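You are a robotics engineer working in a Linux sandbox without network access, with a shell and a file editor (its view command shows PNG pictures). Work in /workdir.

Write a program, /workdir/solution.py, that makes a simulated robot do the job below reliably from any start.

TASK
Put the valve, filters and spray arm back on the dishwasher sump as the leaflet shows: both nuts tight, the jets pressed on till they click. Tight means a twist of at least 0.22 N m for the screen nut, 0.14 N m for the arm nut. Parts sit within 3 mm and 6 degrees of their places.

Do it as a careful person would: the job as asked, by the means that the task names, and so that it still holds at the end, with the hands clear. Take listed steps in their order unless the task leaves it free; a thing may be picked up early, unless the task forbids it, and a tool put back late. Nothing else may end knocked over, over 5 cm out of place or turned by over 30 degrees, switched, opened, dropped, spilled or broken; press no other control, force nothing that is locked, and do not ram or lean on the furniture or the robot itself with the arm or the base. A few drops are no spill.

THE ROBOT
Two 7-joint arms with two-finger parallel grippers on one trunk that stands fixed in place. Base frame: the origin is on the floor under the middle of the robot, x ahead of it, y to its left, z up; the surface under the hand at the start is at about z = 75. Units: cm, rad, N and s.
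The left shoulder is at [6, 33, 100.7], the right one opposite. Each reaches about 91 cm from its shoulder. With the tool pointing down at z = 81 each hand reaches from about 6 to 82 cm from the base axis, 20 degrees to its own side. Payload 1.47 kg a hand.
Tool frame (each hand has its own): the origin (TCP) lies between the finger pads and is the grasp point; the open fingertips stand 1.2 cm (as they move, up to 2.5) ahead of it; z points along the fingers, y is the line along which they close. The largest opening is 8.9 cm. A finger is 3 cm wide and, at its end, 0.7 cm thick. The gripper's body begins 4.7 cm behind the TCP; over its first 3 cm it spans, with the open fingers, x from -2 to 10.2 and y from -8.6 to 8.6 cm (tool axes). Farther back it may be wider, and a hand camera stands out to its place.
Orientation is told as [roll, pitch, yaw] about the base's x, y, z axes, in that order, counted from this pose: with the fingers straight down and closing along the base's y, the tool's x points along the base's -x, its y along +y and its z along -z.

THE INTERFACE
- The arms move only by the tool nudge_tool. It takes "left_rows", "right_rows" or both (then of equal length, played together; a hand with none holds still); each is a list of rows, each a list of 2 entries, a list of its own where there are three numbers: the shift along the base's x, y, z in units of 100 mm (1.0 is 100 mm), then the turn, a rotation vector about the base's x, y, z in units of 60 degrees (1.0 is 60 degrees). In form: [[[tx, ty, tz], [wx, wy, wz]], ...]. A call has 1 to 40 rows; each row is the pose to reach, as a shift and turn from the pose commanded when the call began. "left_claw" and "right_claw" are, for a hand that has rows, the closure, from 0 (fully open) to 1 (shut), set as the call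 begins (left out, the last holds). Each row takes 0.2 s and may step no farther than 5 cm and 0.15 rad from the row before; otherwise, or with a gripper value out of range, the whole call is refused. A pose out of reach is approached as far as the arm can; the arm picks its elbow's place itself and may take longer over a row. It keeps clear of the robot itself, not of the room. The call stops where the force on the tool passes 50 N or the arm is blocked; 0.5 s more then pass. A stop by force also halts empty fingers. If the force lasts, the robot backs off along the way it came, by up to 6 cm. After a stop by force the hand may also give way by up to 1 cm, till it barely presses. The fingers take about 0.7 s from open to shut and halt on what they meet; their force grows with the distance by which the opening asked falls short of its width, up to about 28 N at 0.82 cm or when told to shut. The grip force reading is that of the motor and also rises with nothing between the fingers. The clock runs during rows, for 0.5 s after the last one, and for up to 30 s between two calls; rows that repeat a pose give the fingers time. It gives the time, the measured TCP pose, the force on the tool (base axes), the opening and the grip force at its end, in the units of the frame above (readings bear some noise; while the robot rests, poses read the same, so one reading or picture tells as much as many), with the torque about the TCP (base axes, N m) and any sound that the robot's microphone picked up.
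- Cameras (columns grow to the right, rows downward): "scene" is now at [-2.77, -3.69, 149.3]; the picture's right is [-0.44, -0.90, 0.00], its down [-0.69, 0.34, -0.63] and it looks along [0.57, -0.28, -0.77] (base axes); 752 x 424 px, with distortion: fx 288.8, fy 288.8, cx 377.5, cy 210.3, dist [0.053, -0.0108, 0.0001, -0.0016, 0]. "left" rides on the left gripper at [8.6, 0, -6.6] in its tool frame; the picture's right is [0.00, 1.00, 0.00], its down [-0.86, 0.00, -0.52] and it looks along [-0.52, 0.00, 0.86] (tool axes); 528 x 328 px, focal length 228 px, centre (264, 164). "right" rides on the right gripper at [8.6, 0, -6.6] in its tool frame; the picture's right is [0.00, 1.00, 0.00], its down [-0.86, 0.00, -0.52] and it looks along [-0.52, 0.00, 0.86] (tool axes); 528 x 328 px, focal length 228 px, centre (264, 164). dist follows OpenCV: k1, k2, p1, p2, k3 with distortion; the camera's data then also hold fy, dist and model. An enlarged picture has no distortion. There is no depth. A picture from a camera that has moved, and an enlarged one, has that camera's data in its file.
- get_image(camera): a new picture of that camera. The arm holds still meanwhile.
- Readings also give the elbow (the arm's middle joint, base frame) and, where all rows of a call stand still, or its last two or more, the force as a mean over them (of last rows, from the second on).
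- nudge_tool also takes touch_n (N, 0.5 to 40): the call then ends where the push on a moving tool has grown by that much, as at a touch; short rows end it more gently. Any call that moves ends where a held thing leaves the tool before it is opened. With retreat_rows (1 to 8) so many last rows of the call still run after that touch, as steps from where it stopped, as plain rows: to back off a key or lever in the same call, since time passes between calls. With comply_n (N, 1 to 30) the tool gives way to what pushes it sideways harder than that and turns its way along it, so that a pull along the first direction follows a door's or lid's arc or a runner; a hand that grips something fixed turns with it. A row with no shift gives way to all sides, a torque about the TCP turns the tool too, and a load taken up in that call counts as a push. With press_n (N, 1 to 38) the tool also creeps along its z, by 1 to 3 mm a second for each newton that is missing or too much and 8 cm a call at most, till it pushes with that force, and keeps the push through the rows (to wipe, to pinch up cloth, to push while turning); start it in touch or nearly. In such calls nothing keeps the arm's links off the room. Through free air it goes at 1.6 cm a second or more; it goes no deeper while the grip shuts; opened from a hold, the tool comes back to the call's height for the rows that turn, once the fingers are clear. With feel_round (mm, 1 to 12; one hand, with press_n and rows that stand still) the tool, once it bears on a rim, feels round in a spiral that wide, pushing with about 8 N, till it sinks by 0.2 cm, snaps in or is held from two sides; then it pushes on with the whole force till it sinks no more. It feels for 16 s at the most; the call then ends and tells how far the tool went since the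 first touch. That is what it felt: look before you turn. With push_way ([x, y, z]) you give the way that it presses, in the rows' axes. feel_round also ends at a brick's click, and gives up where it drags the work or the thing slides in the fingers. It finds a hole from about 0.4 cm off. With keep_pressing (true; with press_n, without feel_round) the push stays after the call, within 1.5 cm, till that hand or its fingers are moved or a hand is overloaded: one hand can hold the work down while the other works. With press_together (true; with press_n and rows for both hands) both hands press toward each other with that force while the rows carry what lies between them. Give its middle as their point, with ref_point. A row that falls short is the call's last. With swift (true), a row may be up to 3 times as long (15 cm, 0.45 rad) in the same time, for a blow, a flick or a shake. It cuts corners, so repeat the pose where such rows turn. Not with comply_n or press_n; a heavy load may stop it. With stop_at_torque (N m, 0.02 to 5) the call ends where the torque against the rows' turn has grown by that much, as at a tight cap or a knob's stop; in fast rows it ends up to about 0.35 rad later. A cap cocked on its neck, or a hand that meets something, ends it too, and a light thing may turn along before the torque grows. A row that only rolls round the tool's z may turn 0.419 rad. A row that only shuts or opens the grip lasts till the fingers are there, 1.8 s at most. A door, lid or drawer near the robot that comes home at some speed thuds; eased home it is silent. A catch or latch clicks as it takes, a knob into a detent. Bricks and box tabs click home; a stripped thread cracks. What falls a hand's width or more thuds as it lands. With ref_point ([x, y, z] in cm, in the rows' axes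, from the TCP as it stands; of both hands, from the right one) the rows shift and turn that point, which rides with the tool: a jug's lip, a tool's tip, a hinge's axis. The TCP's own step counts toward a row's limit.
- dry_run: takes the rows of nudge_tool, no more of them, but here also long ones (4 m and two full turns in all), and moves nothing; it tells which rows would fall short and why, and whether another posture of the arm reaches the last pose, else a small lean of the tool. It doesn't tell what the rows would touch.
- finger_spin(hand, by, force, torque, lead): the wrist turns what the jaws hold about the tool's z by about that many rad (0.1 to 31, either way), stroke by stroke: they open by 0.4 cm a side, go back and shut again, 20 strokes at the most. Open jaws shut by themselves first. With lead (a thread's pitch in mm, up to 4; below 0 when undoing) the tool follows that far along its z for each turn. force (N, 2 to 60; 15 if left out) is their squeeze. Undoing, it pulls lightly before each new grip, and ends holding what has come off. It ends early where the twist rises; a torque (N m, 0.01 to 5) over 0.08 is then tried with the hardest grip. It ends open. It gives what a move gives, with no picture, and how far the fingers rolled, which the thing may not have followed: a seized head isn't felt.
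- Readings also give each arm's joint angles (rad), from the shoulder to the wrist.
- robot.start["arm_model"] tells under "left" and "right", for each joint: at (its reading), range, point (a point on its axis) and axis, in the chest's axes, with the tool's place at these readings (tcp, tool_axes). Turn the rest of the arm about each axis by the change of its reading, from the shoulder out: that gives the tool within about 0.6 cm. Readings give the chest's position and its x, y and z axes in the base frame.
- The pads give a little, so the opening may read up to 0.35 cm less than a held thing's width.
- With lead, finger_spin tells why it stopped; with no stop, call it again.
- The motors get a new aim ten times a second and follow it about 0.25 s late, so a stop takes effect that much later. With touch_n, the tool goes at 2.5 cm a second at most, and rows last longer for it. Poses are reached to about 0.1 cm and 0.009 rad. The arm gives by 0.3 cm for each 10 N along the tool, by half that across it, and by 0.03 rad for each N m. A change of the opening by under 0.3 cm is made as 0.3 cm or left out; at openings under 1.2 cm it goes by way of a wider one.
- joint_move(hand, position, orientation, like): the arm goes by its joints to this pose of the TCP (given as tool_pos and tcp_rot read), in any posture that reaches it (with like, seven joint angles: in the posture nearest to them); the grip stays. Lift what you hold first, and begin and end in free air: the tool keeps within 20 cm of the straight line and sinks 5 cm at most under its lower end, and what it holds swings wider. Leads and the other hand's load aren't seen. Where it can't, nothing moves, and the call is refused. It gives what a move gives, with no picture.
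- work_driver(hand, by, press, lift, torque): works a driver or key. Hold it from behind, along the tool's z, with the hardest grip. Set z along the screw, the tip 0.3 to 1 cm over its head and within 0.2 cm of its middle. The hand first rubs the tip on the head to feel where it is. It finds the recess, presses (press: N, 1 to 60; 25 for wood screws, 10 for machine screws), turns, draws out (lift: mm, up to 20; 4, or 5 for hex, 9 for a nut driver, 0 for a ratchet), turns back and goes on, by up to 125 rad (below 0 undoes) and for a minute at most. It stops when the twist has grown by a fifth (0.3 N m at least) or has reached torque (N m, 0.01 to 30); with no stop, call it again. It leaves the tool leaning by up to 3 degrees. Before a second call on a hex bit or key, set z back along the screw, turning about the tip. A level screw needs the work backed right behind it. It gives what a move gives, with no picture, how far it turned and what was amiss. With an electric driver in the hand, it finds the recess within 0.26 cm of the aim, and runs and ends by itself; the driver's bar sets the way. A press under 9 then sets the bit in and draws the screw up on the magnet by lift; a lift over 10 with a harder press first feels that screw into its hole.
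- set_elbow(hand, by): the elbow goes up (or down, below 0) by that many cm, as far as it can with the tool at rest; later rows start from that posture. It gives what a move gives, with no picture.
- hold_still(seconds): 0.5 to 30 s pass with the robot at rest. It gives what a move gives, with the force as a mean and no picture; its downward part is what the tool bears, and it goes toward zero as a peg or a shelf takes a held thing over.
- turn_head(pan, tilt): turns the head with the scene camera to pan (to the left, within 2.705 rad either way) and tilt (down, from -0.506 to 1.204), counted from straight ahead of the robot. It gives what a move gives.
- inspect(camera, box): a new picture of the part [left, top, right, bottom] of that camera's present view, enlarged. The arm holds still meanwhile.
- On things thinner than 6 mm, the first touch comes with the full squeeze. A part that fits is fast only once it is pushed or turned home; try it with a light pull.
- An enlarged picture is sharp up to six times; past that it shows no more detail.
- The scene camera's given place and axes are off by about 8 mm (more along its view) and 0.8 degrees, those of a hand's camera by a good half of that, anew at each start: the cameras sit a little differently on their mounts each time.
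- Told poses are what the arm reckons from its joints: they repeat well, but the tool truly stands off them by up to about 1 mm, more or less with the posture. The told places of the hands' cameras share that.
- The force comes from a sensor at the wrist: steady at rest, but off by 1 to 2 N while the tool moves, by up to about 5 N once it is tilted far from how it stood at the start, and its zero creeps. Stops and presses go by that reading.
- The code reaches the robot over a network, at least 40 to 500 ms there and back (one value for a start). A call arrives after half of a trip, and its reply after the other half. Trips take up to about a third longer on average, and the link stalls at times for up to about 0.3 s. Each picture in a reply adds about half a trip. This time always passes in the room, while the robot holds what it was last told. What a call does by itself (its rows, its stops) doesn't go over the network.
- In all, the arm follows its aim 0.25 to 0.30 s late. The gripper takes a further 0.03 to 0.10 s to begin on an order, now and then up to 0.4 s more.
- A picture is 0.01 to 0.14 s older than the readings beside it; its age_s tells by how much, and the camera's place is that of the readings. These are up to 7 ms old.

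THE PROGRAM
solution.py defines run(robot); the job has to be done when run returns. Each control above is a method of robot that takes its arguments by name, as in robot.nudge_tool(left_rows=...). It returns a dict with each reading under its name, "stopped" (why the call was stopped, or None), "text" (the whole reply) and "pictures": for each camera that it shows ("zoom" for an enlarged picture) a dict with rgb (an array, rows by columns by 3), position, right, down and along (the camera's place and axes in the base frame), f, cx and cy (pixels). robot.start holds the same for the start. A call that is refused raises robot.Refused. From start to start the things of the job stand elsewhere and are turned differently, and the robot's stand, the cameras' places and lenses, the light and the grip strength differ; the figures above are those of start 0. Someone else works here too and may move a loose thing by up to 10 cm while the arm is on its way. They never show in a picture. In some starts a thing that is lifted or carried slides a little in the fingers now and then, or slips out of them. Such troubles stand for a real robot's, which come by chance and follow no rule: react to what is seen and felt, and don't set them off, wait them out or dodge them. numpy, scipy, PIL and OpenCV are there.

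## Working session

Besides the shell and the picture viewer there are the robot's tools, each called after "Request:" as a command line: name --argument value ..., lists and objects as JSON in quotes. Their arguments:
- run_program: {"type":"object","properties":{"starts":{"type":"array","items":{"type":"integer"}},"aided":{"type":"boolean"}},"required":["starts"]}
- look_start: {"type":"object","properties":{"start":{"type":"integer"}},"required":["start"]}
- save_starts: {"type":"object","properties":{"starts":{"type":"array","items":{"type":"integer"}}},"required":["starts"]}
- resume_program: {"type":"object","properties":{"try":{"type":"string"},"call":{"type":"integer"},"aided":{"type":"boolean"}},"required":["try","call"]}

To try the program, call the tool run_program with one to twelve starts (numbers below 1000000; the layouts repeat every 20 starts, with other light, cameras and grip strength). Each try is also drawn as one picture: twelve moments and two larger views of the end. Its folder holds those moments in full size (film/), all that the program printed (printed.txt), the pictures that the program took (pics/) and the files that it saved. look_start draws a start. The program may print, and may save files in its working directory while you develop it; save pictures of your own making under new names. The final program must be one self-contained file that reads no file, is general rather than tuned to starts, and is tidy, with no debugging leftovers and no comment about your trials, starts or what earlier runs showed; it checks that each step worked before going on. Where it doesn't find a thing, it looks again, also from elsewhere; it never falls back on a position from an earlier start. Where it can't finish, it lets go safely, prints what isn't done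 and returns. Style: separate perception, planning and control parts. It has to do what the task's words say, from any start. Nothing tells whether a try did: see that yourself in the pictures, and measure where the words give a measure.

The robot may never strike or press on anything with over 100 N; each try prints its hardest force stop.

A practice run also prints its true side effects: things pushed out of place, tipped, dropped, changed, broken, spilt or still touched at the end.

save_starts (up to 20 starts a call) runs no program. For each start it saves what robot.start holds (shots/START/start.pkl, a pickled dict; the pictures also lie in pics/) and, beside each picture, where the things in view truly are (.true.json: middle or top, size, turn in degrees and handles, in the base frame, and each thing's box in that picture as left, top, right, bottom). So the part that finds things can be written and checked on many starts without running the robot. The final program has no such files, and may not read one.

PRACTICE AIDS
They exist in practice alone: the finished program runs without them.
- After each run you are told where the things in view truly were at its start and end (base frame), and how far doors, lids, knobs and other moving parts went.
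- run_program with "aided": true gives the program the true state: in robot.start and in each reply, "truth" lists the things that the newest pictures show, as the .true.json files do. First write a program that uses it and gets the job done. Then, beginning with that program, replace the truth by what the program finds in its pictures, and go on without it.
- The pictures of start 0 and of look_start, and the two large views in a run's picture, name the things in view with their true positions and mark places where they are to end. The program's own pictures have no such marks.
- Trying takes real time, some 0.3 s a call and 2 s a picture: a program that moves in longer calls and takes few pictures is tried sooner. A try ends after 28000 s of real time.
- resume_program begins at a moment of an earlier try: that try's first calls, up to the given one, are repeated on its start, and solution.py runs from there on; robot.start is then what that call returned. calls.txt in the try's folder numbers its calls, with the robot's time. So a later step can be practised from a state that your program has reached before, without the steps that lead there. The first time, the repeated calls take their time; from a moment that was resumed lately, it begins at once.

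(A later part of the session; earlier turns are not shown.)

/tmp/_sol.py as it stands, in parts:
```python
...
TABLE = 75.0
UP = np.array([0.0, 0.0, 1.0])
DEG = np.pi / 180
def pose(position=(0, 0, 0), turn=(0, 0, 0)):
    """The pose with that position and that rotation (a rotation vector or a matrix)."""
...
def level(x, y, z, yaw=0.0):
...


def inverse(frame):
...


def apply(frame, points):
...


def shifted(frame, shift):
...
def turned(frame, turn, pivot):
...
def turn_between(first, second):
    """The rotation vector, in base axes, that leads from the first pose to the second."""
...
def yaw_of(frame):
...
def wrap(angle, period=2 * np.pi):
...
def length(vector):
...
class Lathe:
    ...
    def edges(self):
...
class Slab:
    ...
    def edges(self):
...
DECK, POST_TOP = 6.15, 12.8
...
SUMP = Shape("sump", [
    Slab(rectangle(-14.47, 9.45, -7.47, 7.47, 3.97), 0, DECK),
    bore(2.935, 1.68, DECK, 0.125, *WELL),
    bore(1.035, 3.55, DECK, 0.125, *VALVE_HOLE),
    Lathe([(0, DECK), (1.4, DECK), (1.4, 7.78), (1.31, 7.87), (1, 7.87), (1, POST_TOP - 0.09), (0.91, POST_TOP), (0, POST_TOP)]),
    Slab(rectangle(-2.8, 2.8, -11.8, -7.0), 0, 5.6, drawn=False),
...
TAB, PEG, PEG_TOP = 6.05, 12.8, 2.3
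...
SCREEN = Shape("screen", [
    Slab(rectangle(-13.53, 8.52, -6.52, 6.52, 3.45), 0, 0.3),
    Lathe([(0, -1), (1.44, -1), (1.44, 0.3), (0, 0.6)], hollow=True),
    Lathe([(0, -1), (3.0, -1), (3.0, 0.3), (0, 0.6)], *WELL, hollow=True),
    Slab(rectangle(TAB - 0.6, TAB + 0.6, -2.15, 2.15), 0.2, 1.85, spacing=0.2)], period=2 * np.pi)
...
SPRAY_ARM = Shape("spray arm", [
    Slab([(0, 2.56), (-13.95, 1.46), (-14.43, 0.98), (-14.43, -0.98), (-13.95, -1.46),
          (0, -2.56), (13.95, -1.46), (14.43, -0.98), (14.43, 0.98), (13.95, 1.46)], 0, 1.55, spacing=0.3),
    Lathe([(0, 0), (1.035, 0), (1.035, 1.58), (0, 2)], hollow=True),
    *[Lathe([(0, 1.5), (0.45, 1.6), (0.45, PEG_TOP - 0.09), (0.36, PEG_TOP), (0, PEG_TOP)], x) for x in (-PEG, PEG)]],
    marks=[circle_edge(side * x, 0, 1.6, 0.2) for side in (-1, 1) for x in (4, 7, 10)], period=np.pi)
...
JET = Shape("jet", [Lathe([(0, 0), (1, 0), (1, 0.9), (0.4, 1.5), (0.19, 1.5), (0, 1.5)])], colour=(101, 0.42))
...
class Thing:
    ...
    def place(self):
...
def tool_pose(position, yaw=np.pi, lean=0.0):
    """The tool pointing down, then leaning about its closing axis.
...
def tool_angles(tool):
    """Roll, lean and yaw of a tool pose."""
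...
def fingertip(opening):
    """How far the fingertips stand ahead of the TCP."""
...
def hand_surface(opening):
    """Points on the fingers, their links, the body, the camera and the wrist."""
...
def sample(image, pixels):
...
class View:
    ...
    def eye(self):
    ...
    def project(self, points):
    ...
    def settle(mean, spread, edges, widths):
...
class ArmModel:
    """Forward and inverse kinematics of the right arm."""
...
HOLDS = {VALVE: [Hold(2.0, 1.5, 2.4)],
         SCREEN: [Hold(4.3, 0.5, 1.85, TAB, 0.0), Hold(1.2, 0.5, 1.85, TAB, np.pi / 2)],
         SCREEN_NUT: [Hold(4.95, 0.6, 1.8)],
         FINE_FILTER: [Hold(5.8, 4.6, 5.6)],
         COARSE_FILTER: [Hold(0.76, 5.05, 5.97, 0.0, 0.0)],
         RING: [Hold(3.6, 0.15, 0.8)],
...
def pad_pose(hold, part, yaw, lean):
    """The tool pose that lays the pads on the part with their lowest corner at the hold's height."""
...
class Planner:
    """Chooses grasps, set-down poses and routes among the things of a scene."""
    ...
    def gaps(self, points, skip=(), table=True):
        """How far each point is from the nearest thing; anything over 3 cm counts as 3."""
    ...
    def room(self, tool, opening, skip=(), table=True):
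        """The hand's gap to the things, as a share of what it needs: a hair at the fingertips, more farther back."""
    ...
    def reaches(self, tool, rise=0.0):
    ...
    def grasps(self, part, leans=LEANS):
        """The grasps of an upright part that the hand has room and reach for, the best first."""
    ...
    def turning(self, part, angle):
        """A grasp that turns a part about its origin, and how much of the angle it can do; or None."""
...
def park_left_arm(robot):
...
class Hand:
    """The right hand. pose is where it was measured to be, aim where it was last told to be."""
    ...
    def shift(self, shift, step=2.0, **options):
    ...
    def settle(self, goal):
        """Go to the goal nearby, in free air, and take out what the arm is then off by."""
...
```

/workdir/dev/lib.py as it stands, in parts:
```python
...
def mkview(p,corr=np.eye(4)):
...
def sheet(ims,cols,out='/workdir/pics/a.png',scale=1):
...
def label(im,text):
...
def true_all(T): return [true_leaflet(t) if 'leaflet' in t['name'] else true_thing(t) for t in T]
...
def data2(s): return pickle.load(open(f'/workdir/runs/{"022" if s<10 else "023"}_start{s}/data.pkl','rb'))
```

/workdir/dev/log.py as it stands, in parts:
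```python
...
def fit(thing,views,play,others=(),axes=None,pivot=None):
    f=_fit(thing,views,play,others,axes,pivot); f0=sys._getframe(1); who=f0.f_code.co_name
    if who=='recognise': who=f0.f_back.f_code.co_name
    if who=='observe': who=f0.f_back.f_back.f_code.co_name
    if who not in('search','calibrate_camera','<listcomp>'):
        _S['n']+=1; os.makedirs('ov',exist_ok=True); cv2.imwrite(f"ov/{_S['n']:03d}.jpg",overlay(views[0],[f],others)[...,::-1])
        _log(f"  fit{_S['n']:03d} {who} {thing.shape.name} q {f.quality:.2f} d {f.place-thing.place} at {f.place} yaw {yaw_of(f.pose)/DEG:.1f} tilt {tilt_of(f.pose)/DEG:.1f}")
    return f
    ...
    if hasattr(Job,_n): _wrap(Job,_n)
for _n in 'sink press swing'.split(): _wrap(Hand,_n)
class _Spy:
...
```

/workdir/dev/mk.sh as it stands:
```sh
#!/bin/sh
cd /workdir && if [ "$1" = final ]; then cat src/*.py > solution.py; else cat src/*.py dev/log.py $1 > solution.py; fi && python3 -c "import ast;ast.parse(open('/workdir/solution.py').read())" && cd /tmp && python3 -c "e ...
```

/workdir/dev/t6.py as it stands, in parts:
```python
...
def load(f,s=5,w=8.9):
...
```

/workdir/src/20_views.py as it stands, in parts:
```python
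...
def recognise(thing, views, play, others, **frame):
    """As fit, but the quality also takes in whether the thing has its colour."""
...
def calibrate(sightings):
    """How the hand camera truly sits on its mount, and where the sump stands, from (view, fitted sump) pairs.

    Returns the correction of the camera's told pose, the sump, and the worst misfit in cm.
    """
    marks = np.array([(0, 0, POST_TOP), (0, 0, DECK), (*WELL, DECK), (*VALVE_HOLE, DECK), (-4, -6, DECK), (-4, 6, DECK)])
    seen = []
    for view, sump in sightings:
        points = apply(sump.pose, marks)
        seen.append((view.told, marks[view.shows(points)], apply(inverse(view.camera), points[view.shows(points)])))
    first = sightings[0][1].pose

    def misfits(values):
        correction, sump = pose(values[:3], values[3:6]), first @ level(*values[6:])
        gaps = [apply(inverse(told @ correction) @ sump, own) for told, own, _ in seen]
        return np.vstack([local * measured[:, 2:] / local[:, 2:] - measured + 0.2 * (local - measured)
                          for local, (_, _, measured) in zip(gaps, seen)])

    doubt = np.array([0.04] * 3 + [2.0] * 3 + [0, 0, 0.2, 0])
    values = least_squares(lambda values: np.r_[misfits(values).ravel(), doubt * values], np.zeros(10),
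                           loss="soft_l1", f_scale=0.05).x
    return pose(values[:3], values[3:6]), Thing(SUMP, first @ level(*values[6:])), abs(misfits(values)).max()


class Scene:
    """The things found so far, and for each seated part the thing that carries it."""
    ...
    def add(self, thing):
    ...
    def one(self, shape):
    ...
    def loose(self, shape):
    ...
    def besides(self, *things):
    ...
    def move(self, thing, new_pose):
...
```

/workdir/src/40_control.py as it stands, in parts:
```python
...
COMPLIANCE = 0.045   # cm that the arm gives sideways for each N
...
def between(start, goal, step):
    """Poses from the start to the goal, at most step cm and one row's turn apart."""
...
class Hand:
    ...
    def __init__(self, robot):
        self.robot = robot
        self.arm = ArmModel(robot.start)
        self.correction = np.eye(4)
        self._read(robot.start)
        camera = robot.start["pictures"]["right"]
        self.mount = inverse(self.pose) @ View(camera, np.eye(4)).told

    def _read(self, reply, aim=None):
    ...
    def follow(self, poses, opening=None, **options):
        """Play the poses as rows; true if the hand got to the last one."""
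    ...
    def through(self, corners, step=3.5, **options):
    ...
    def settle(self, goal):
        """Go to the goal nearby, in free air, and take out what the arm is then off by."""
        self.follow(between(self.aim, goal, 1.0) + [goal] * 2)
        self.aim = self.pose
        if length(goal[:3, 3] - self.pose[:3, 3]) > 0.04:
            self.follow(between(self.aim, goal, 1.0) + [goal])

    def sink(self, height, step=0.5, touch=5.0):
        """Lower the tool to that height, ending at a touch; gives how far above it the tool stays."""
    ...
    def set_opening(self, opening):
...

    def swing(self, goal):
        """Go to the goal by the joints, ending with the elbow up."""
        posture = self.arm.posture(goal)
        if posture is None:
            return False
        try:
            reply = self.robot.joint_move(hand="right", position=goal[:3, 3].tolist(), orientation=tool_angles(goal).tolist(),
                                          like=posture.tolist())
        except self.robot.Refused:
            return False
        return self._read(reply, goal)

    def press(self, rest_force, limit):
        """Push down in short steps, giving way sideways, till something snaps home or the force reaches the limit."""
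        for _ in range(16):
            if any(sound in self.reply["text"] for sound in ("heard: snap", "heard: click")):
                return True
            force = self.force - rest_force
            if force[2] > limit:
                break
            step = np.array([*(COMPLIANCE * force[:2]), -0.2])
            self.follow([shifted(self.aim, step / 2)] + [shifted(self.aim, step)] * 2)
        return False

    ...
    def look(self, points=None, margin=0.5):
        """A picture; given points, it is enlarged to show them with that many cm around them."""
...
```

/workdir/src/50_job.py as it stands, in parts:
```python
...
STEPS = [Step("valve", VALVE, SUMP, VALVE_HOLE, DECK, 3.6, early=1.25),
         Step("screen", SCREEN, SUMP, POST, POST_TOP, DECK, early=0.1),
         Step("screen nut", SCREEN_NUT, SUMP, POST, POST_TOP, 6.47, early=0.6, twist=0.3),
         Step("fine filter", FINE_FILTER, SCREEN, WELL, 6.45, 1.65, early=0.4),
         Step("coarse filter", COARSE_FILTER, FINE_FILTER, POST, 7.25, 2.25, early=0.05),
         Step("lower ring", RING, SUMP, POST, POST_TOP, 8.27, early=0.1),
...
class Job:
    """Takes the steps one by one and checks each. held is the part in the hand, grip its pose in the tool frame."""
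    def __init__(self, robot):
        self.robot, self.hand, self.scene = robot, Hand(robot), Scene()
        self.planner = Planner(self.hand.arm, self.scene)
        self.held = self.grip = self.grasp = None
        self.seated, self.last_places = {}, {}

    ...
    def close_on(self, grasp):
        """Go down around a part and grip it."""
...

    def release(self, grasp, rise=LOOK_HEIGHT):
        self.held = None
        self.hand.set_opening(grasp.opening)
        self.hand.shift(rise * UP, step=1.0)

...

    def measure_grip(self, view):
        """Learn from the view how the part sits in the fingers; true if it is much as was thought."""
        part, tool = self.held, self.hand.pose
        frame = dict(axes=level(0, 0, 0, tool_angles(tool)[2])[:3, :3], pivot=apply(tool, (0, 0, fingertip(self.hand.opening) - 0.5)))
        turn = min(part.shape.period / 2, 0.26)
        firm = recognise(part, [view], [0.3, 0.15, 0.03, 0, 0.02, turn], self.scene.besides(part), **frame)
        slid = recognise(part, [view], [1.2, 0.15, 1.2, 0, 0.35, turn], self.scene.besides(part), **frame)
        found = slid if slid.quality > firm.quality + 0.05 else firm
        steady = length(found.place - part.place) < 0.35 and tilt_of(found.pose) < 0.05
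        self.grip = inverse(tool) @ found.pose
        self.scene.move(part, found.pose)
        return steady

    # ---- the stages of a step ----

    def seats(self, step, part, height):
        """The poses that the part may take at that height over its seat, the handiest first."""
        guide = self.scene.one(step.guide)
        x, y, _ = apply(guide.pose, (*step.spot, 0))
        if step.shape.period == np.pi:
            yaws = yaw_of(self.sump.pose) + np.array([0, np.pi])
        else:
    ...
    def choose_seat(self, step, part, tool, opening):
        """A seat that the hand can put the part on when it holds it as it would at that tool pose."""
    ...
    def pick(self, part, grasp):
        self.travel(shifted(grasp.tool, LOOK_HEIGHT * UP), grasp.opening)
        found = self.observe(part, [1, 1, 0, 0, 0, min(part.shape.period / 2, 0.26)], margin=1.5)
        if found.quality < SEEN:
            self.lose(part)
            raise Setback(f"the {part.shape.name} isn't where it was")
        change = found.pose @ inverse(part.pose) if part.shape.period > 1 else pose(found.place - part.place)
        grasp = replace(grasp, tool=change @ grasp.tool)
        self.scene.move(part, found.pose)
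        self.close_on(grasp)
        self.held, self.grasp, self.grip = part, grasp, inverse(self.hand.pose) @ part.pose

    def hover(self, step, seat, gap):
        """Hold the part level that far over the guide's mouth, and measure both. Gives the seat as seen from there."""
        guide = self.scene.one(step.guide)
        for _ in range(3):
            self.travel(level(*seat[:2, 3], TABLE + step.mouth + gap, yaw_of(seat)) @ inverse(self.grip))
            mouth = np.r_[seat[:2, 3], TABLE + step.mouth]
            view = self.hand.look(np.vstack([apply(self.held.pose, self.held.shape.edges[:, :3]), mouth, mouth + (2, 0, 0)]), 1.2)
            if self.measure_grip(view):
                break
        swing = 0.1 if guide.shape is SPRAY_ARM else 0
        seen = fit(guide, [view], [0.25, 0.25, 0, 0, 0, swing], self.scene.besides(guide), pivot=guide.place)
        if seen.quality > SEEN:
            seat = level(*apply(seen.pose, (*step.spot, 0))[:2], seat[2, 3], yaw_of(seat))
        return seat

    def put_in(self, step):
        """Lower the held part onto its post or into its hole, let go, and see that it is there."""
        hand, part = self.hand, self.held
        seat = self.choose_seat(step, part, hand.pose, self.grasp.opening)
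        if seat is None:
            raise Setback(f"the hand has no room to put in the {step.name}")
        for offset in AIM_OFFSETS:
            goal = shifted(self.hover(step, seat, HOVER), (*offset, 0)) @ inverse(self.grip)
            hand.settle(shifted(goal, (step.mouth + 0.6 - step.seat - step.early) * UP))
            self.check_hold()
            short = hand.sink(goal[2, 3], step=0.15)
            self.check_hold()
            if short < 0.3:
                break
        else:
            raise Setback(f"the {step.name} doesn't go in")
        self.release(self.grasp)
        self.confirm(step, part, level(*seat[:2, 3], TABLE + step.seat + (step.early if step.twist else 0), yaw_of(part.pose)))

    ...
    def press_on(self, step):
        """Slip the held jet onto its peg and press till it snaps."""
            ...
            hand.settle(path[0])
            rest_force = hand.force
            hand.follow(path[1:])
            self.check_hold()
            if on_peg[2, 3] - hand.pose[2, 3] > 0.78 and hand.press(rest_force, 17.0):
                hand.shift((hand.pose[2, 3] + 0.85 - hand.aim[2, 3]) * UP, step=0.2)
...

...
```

View /workdir/pics/a.png

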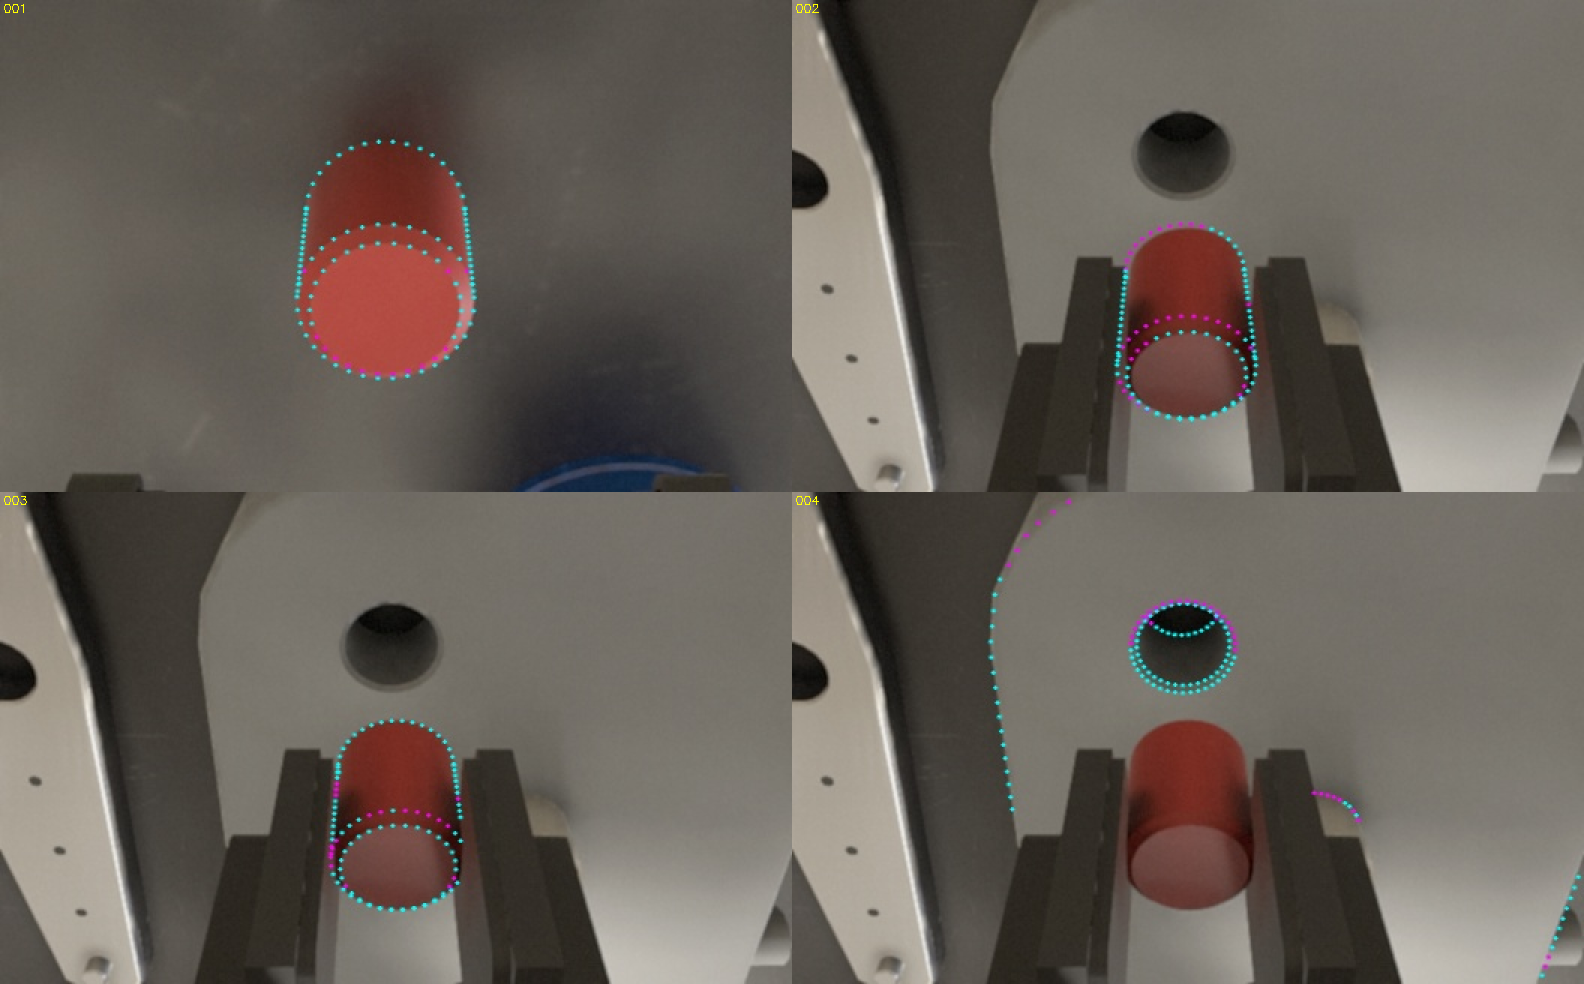

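```bash
cd /workdir && python3 - <<'EOF'
p='src/50_job.py'; s=open(p).read()
old=s[s.index('    def measure_grip('):s.index('    # ---- the stages')]
new='''    def measure_grip(self, view, at_rest=False):
        """Learn from the view how the part sits in the fingers; gives how far it has slid.

        One picture tells the distance of a small part poorly, so that is gauged while it still rests where it was gripped.
        """
        part, tool = self.held, self.hand.pose
        frame = dict(axes=level(0, 0, 0, tool_angles(tool)[2])[:3, :3], pivot=apply(tool, (0, 0, fingertip(self.hand.opening) - 0.5)))
        turn = min(part.shape.period / 2, 0.26)
        plays = [[0.5, 0.2, 0.4, 0, 0, turn]] if at_rest else [[0.4, 0.2, 0.4, 0, 0.04, turn], [1.5, 0.2, 1.5, 0, 0.5, turn]]
        found = max((recognise(part, [view], play, self.scene.besides(part), **frame) for play in plays), key=lambda found: found.quality)
        sight = (found.middle - view.eye) / length(found.middle - view.eye)
        if at_rest:
            self.gauge = (part.place - found.place)[2] / sight[2]
        elif abs((part.middle - found.middle) @ sight - self.gauge) < 0.2:
            found.pose = shifted(found.pose, ((part.middle - found.middle) @ sight - self.gauge) * sight)
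        found.pose = shifted(found.pose, self.gauge * sight)
        slide = length(found.place - part.place) + part.shape.radius * length(turn_between(part.pose, found.pose)[:2])
        self.grip = inverse(tool) @ found.pose
        self.scene.move(part, found.pose)
        return slide

'''
s=s.replace(old,new)
s=s.replace("            if self.measure_grip(view):\n","            if self.measure_grip(view) < 0.4:\n")
s=s.replace("self.held = self.grip = self.grasp = None\n","self.held = self.grip = self.grasp = self.gauge = None\n")
s=s.replace('''inverse(self.hand.pose) @ part.pose

    def hover''','''inverse(self.hand.pose) @ part.pose
        self.measure_grip(self.hand.look(apply(part.pose, part.shape.edges[:, :3]), 1.5), at_rest=True)

    def hover''')
s=s.replace("POST_TOP, DECK, early=0.1)","POST_TOP, DECK, early=1.0)")
s=s.replace("short = hand.sink(goal[2, 3], step=0.15)","short = hand.sink(goal[2, 3], step=0.15, touch=8.0)")
s=s.replace('''        self.close_on(grasp)
        tight =''','''        self.centre_on(grasp)
        tight =''')
s=s.replace('''    def release(self''','''    def centre_on(self, grasp):
        """Grip a nut that sits on the post with the tool's axis right on the post's, feeling from two sides."""
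        hand, tool = self.hand, grasp.tool
        for turn in -np.pi / 2, np.pi / 2:
            tool = turned(tool, UP * turn, tool[:3, 3])
            hand.through([shifted(tool, (hand.aim[2, 3] - tool[2, 3]) * UP)], opening=grasp.opening)
            self.close_on(replace(grasp, tool=tool))
            hand.yield_sideways()
            tool = pose(hand.aim[:3, 3], tool[:3, :3])
            if turn < 0:
                hand.set_opening(grasp.opening)

    def release(self''')
open(p,'w').write(s)

p='src/40_control.py'; s=open(p).read()
s=s.replace('''    def swing(self''','''    def yield_sideways(self):
        """With the fingers shut on something fixed, move along their closing line till it no longer pushes."""
        for _ in range(3):
            push = (self.force - self.rest_force) @ self.pose[:3, 1]
            if abs(push) < 0.5:
                break
            self.follow([shifted(self.aim, COMPLIANCE * push * self.pose[:3, 1])] * 2)

    def swing(self''')
s=s.replace('''            self.follow(between(self.aim, goal, 1.0) + [goal])
''','''            self.follow(between(self.aim, goal, 1.0) + [goal])
        self.rest_force = self.force
''')
s=s.replace('''        self._read(robot.start)
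''','''        self._read(robot.start)
        self.rest_force = self.force
''')
s=s.replace("def press(self, rest_force, limit)","def press(self, limit)").replace("self.force - rest_force","self.force - self.rest_force")
open(p,'w').write(s)
p='src/50_job.py'; s=open(p).read()
s=s.replace("            rest_force = hand.force\n","").replace("hand.press(rest_force, 17.0)","hand.press(17.0)")
open(p,'w').write(s)

p='src/20_views.py'; s=open(p).read()
s=s.replace("    first = sightings[0][1].pose\n","    first = level(*sightings[0][1].place[:2], TABLE, yaw_of(sightings[0][1].pose))\n")
s=s.replace("[0, 0, 0.2, 0])","[0, 0, 1.0, 0])")
open(p,'w').write(s)
p='dev/log.py'; s=open(p).read()
s=s.replace("if who=='recognise': who=f0.f_back.f_code.co_name","if who=='recognise': who=f0.f_back.f_code.co_name.replace('<genexpr>','grip')")
s=s.replace("'sink press swing'","'sink press swing yield_sideways'").replace("l[:150]","l.replace('the force on the tool changed by as much as was asked','TOUCH').split('; the commanded')[0][:150]")
open(p,'w').write(s)
EOF
cat > dev/p2.py <<'EOF'
exec(open('/workdir/dev/lib.py').read())
for s in map(int,sys.argv[1:]):
    st=pickle.load(open(f'/workdir/shots/{s}/start.pkl','rb'))
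    J=Job.__new__(Job); J.scene=sc=Scene(); A=ArmModel(st); J.planner=P=Planner(A,sc)
    for t in true_all(data2(s)['truth']): sc.add(t)
    line=f'{s:2d}'; t0=time.time()
    for step in STEPS:
        part=sc.loose(step.shape); seat=None
        if step.shape is JET: arm=sc.one(SPRAY_ARM); sc.move(arm,level(*arm.place,0 if step.spot[0]<0 else np.pi))
        for g in P.grasps(part):
            if not part.shape.period: part.pose=level(*part.place,tool_angles(g.tool)[2])
            seat=J.choose_seat(step,part,g.tool,g.opening)
            if seat is not None: break
        if seat is None: line+=f' | {step.name} NONE {part.place.round()}'; seat=J.seats(step,part,0)[0]
        else:
            a=tool_angles(g.tool)/DEG; room=P.room(g.tool,g.opening,[part],False); ty=tool_angles(seat@inverse(part.pose)@g.tool)[2]/DEG%360
            if abs(a[1])>1 or room<2 or step.shape is SCREEN or g.opening-g.width<1 or abs(ty-(270 if step.shape is JET else 180))>16: line+=f' | {step.name} yaw {a[2]%360:.0f} lean {a[1]:.0f} room {room:.1f} w {g.width} play {g.opening-g.width:.1f} seat {yaw_of(seat)/DEG:.0f} tool {ty:.0f}'
        part.pose=level(*seat[:2,3],75+step.seat,yaw_of(seat)); sc.carriers[part]=sc.one(step.guide)
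        if step.shape is SCREEN:
            while abs(yaw_of(part.pose))>.01:
                r=P.turning(part,-yaw_of(part.pose))
                if r is None: line+=' TURN NONE'; part.pose=level(*part.place); break
                line+=f' t{r[1]/DEG:.0f}(w{r[0].width})'; part.pose=turned(part.pose,UP*r[1],part.place)
    print(line,round(time.time()-t0),flush=True)
EOF
export OMP_NUM_THREADS=1
(timeout 570 python3 dev/p2.py 0 1 2 3 4 5 6 7 8 9 > /tmp/a.txt 2>&1 & sleep 1; timeout 570 python3 dev/p2.py 10 11 12 13 14 15 16 17 18 19 > /tmp/b.txt 2>&1; wait); cat /tmp/a.txt /tmp/b.txt
```

```text
 0 | screen yaw 156 lean 30 room 1.1 w 4.3 play 1.6 seat 90 tool 90 t-90(w4.3) | spray arm NONE [ 60. -20.  75.] | first jet yaw 240 lean 0 room 1.1 w 2.0 play 1.6 seat -90 tool 270 5
 1 | screen yaw 188 lean 15 room 1.4 w 4.3 play 1.6 seat -75 tool 285 t75(w4.3) | spray arm NONE [ 68. -13.  75.] | first jet yaw 330 lean -8 room 1.3 w 2.0 play 1.6 seat -90 tool 270 4
 2 | screen yaw 195 lean 30 room 1.6 w 1.2 play 1.6 seat 15 tool 105 t-15(w4.3) | screen nut yaw 180 lean 0 room 1.9 w 4.95 play 1.6 seat 15 tool 183 | spray arm NONE [ 67. -17.  75.] | first jet yaw 180 lean 0 room 1.6 w 2.0 play 1.6 seat -90 tool 270 3
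 3 | screen yaw 175 lean 8 room 1.9 w 4.3 play 1.6 seat -15 tool 345 t15(w4.3) | screen nut yaw 180 lean 0 room 1.9 w 4.95 play 1.6 seat -30 tool 183 | spray arm NONE [ 62. -17.  75.] 2
 4 | screen yaw 212 lean 30 room 1.9 w 4.3 play 1.6 seat -75 tool 285 t75(w4.3) | spray arm NONE [ 63. -11.  75.] 3
 5 | screen yaw 186 lean 30 room 1.7 w 1.2 play 1.6 seat 0 tool 90 | spray arm NONE [ 67. -15.  75.] | second jet yaw 180 lean 0 room 1.9 w 2.0 play 1.6 seat -90 tool 270 3
 6 | screen NONE [ 92. -30.  75.] | spray arm NONE [ 65. -12.  75.] | first jet yaw 180 lean 30 room 3.0 w 2.0 play 1.6 seat -90 tool 270 9
 7 | screen yaw 186 lean 30 room 3.0 w 1.2 play 1.6 seat 0 tool 270 | screen nut yaw 180 lean 0 room 1.9 w 4.95 play 1.6 seat 15 tool 173 | spray arm NONE [ 61. -18.  75.] 3
 8 | screen yaw 215 lean 15 room 1.4 w 4.3 play 1.6 seat 45 tool 45 t-45(w4.3) | fine filter yaw 210 lean 0 room 1.9 w 5.8 play 1.6 seat 180 tool 180 | spray arm NONE [ 61. -17.  75.] 3
 9 | screen yaw 183 lean 42 room 1.4 w 1.2 play 1.6 seat 15 tool 105 t-15(w4.3) | spray arm NONE [ 67. -10.  75.] | upper ring yaw 15 lean -8 room 1.8 w 3.6 play 1.6 seat 180 tool 180 6
10 | screen yaw 163 lean 30 room 3.0 w 1.2 play 1.6 seat 0 tool 270 | spray arm NONE [ 60. -21.  75.] 3
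11 | screen NONE [ 92. -23.  75.] | spray arm NONE [ 64. -12.  75.] | second jet yaw 345 lean -15 room 1.6 w 2.0 play 1.6 seat -90 tool 270 6
12 | screen yaw 166 lean 36 room 3.0 w 1.2 play 1.6 seat 0 tool 270 | spray arm NONE [ 66. -12.  75.] | second jet yaw 330 lean -8 room 1.4 w 2.0 play 1.6 seat -90 tool 270 5
13 | screen yaw 186 lean 36 room 1.5 w 1.2 play 1.6 seat 15 tool 105 t-15(w4.3) | lower ring yaw 165 lean 0 room 1.6 w 3.6 play 1.6 seat 180 tool 180 | spray arm NONE [ 66. -11.  75.] | first jet yaw 315 lean -8 room 1.7 w 2.0 play 1.6 seat -90 tool 270 4
14 | screen yaw 184 lean 48 room 2.5 w 1.2 play 1.6 seat 15 tool 105 t-15(w4.3) | fine filter yaw 210 lean 0 room 2.0 w 5.8 play 1.6 seat 180 tool 180 | spray arm NONE [ 68. -22.  75.] 3
15 | screen yaw 195 lean 36 room 3.0 w 1.2 play 1.6 seat 0 tool 270 | spray arm NONE [ 60. -21.  75.] | upper ring yaw 270 lean 8 room 3.0 w 3.6 play 1.6 seat 180 tool 180 | second jet yaw 180 lean 0 room 1.0 w 2.0 play 1.6 seat -90 tool 270 3
16 | screen NONE [ 92. -28.  75.] | spray arm NONE [ 69. -11.  75.] 3
17 | screen yaw 167 lean 36 room 1.4 w 1.2 play 1.6 seat 0 tool 270 | screen nut yaw 15 lean 0 room 1.3 w 4.95 play 1.6 seat -60 tool 184 | spray arm NONE [ 66. -11.  75.] 3
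18 | screen yaw 187 lean 30 room 3.0 w 1.2 play 1.6 seat 0 tool 270 | spray arm NONE [ 63. -16.  75.] 3
19 | screen yaw 183 lean 30 room 3.0 w 1.2 play 1.6 seat 0 tool 90 | spray arm NONE [ 64. -15.  75.] | first jet yaw 180 lean 0 room 1.2 w 2.0 play 1.6 seat -90 tool 270 4
```

```bash
cd /workdir && cat > dev/p3.py <<'EOF'
exec(open('/workdir/dev/lib.py').read())
for s in map(int,sys.argv[1:]):
    st=pickle.load(open(f'/workdir/shots/{s}/start.pkl','rb'))
    J=Job.__new__(Job); J.scene=sc=Scene(); A=ArmModel(st); J.planner=P=Planner(A,sc)
    for t in true_all(data2(s)['truth']): sc.add(t)
    part=sc.one(SCREEN); print(s,part.place,yaw_of(part.pose)/DEG,'tab',apply(part.pose,(TAB,0,0)))
    for lean in np.arange(0,70,10):
        line=f'  {lean}'
        for hold in HOLDS[SCREEN]:
            for yaw in yaw_of(part.pose)+hold.yaw+np.array([0,np.pi]):
                if abs(wrap(yaw-np.pi))>1.7: continue
                tool=pad_pose(hold,part,yaw,lean*DEG); grip=inverse(tool)@part.pose
                seat=J.choose_seat(STEPS[1],part,tool,hold.width+1.6)
                line+=f' | w{hold.width} yaw {yaw/DEG%360:.0f} room {P.room(tool,hold.width+1.6):.1f}/{P.room(tool,hold.width+.9):.1f} reach {int(P.reaches(tool))}{int(P.reaches(tool,6))} seat {seat is not None}'
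        print(line)
part=sc.one(SPRAY_ARM)
for hold in HOLDS[SPRAY_ARM]:
    tool=pad_pose(hold,part,np.pi,0); pts=apply(tool,hand_surface(6.8)); g=P.gaps(pts); print(tool[:3,3],P.room(tool,6.8),hand_surface(6.8)[g.argmin()],g.min())
    print([g for g in P.grasps(part)][:1])
EOF
OMP_NUM_THREADS=1 python3 dev/p3.py 6 11 16
```

```text
6 [ 92.423 -30.346  75.   ] 101.0 tab [ 91.269 -24.407  75.   ]
  0 | w4.3 yaw 101 room 3.0/2.0 reach 00 seat True | w1.2 yaw 191 room 2.7/2.0 reach 00 seat False
  10 | w4.3 yaw 101 room 3.0/2.0 reach 00 seat True | w1.2 yaw 191 room 2.7/2.0 reach 00 seat False
  20 | w4.3 yaw 101 room 3.0/2.0 reach 00 seat True | w1.2 yaw 191 room 2.5/1.8 reach 00 seat False
  30 | w4.3 yaw 101 room 3.0/2.0 reach 00 seat True | w1.2 yaw 191 room 2.3/1.5 reach 00 seat True
  40 | w4.3 yaw 101 room 3.0/2.0 reach 00 seat True | w1.2 yaw 191 room 1.2/1.2 reach 11 seat True
  50 | w4.3 yaw 101 room 3.0/2.0 reach 00 seat True | w1.2 yaw 191 room -0.3/-0.3 reach 11 seat True
  60 | w4.3 yaw 101 room 2.3/1.8 reach 00 seat True | w1.2 yaw 191 room -1.8/-1.8 reach 00 seat True
11 [ 91.766 -23.304  75.   ] 159.0 tab [ 86.118 -21.136  75.   ]
  0 | w4.3 yaw 159 room 3.0/2.0 reach 00 seat True | w1.2 yaw 249 room 1.7/2.0 reach 00 seat False
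  10 | w4.3 yaw 159 room 2.4/2.0 reach 00 seat True | w1.2 yaw 249 room 1.2/1.5 reach 00 seat False
  20 | w4.3 yaw 159 room 1.5/1.5 reach 00 seat True | w1.2 yaw 249 room 0.9/1.2 reach 00 seat False
  30 | w4.3 yaw 159 room 0.8/0.8 reach 11 seat True | w1.2 yaw 249 room 0.7/0.7 reach 00 seat True
  40 | w4.3 yaw 159 room -0.1/-0.1 reach 11 seat True | w1.2 yaw 249 room 0.2/0.4 reach 00 seat True
  50 | w4.3 yaw 159 room -1.2/-1.2 reach 11 seat True | w1.2 yaw 249 room -0.1/-0.1 reach 00 seat True
  60 | w4.3 yaw 159 room -2.0/-2.0 reach 11 seat True | w1.2 yaw 249 room -0.7/-0.7 reach 00 seat True
16 [ 91.983 -28.216  75.   ] 114.0 tab [ 89.522 -22.689  75.   ]
  0 | w4.3 yaw 114 room 3.0/2.0 reach 00 seat True | w1.2 yaw 204 room 2.7/2.0 reach 00 seat False
  10 | w4.3 yaw 114 room 3.0/2.0 reach 00 seat True | w1.2 yaw 204 room 2.7/2.0 reach 00 seat False
  20 | w4.3 yaw 114 room 2.9/2.0 reach 00 seat True | w1.2 yaw 204 room 2.5/1.8 reach 00 seat False
  30 | w4.3 yaw 114 room 2.5/2.0 reach 00 seat True | w1.2 yaw 204 room 1.7/1.5 reach 00 seat True
  40 | w4.3 yaw 114 room 2.1/2.0 reach 00 seat True | w1.2 yaw 204 room -0.0/-0.0 reach 11 seat True
  50 | w4.3 yaw 114 room 1.7/2.0 reach 00 seat True | w1.2 yaw 204 room -1.1/-1.1 reach 11 seat True
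  60 | w4.3 yaw 114 room 0.8/0.8 reach 00 seat True | w1.2 yaw 204 room -2.1/-2.1 reach 10 seat True
[ 69.4   -11.3    77.531] -0.3701171550204105 [-1.2    6.8   -3.301] -0.31830075331755303
[]
```

```bash
cd /workdir && cat > dev/x13.py <<'EOF'

def run(robot):
    H=Hand(robot); park_left_arm(robot)
    H.shift(max(0,112-H.aim[2,3])*UP,4); H.swing(tool_pose((45,-30,100),1.5*np.pi))
    for w in (6.0,3.5):
        H.set_opening(w); H.set_opening(w); w=H.opening; line=f'w {w}:'
        for d in (0.5,0.9,1.2,1.5,1.8,2.1,2.4,2.7,3.0,3.3,3.6,3.9,4.2):
            x=50.03-d-w/2
            H.through([tool_pose((x,-30,75+7+fingertip(w)),1.5*np.pi)]); H.settle(H.aim)
            H.sink(75.3+fingertip(w),0.3,2.0); line+=f' {d}:{6.15-(H.pose[2,3]-fingertip(w)-75):.2f}'
            H.through([tool_pose((x,-30,75+7+fingertip(w)),1.5*np.pi)])
        print(line)
EOF
dev/mk.sh dev/x13.py; cat > dev/e1.py <<'EOF'
exec(open('/workdir/dev/lib.py').read())
C2=pickle.load(open('/workdir/dev/cal2.pkl','rb')); ims=[]
for s in range(20):
    D=data2(s); T=true_all(D['truth']); arm=[t for t in T if t.shape is SPRAY_ARM][0]; su=[t for t in T if t.shape is SUMP][0]
    v=mkview(D['pics']['sv3'],C2[s][0] if s!=15 else np.eye(4))
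    x,y=np.meshgrid(su.place[0]+np.linspace(16,-26,337),su.place[1]+np.linspace(26,4,177),indexing='ij')
    im=sample(v.rgb,v.project(np.stack([x,y,0*x+75],-1))); im=(255*(im/255)**.6).astype(np.uint8)
    for k in(16,18,20,22): im[:12,int((26-k)*8)]=255
    ims.append(label(im,f'{s} dy {arm.place[1]-su.place[1]:.1f} dx {arm.place[0]-su.place[0]:.1f}'))
    print(s,(arm.place-su.place)[:2].round(1),round(wrap(yaw_of(arm.pose),np.pi)/DEG),end=' | ')
sheet(ims,10)
EOF
OMP_NUM_THREADS=1 python3 dev/e1.py
```

```text
ok
0 [-9.8 14.8] 2 | 1 [-1.8 12.4] 1 | 2 [-2.5 13.1] 0 | 3 [-2.5 13.1] 0 | 4 [-6.7 14.4] 5 | 5 [ 2.1 14.7] 3 | 6 [-4.3 13.2] 0 | 7 [-3.4 12.3] 1 | 8 [-3.8 13.5] -4 | 9 [-2.1 15. ] -3 | 10 [-4.3 13.7] 2 | 11 [-5.2 13.6] -4 | 12 [-3.2 12.8] -3 | 13 [-3.  14.2] -2 | 14 [-1.1 13.1] -3 | 15 [-4.7 14.1] -1 | 16 [-0.1 13.8] -2 | 17 [-3.9 13.8] -7 | 18 [-1.3 14.2] 5 | 19 [-0.8 15.1] -2 | 
```

Request:
run_program --starts '[19]' --aided true

```text
start 19: the program ran to its end; ended at 228 s after 127 calls; force stops 0; side effects: none; picture: runs/025_start19/film.png
truly, at the start (base frame, cm): check valve middle [25.7, -14.6, 76.3], turned 28.0 degrees; filter screen middle [87.7, -26.4, 75.9], turned -87.0 degrees; fine filter middle [33.6, -47.7, 77.8], turned -149.0 degrees; coarse filter middle [27.1, -36.5, 78.0], turned 40.0 degrees; thrust ring middle [42.3, -15.4, 75.4], turned 99.0 degrees; spray arm middle [63.7, -15.0, 76.1], turned 178.0 degrees; thrust ring middle [37.9, -22.9, 75.4], turned -124.0 degrees; screen nut middle [43.3, -39.3, 75.9], turned 6.0 degrees; arm nut middle [35.6, -35.9, 76.0], turned -168.0 degrees; spray jet middle [47.0, -21.4, 75.7], turned 21.0 degrees; spray jet middle [27.5, -20.8, 75.7], turned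 -179.0 degrees; dishwasher sump middle [62.0, -32.2, 81.4], turned -180.0 degrees; dishwasher leaflet middle [69.7, -61.7, 88.3], turned -161.0 degrees
truly, at the end (base frame, cm): check valve middle [25.7, -14.6, 76.3], turned 28.0 degrees; filter screen middle [87.7, -26.4, 75.9], turned -87.0 degrees; fine filter middle [33.6, -47.7, 77.8], turned -149.0 degrees; coarse filter middle [27.1, -36.5, 78.0], turned 40.0 degrees; thrust ring middle [42.3, -15.4, 75.4], turned 99.0 degrees; spray arm middle [63.7, -15.0, 76.1], turned 178.0 degrees; thrust ring middle [37.9, -22.9, 75.4], turned -124.0 degrees; screen nut middle [43.3, -39.3, 75.9], turned 6.0 degrees; arm nut middle [35.6, -35.9, 76.0], turned -168.0 degrees; spray jet middle [47.0, -21.4, 75.7], turned 21.0 degrees; spray jet middle [27.5, -20.8, 75.7], turned -179.0 degrees; dishwasher sump middle [62.0, -32.1, 81.4], turned 180.0 degrees; dishwasher leaflet middle [69.7, -61.7, 88.3], turned -161.0 degrees
w 6.01: 0.5:-0.07 0.9:0.70 1.2:0.71 1.5:3.99 1.8:4.38 2.1:4.61 2.4:4.85 2.7:5.33 3.0:5.54 3.3:5.76 3.6:5.85 3.9:5.89 4.2:5.87
w 3.48: 0.5:-0.08 0.9:0.71 1.2:0.71 1.5:4.00 1.8:4.34 2.1:4.62 2.4:4.93 2.7:5.23 3.0:5.58 3.3:5.72 3.6:5.88 3.9:5.85 4.2:5.92
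```

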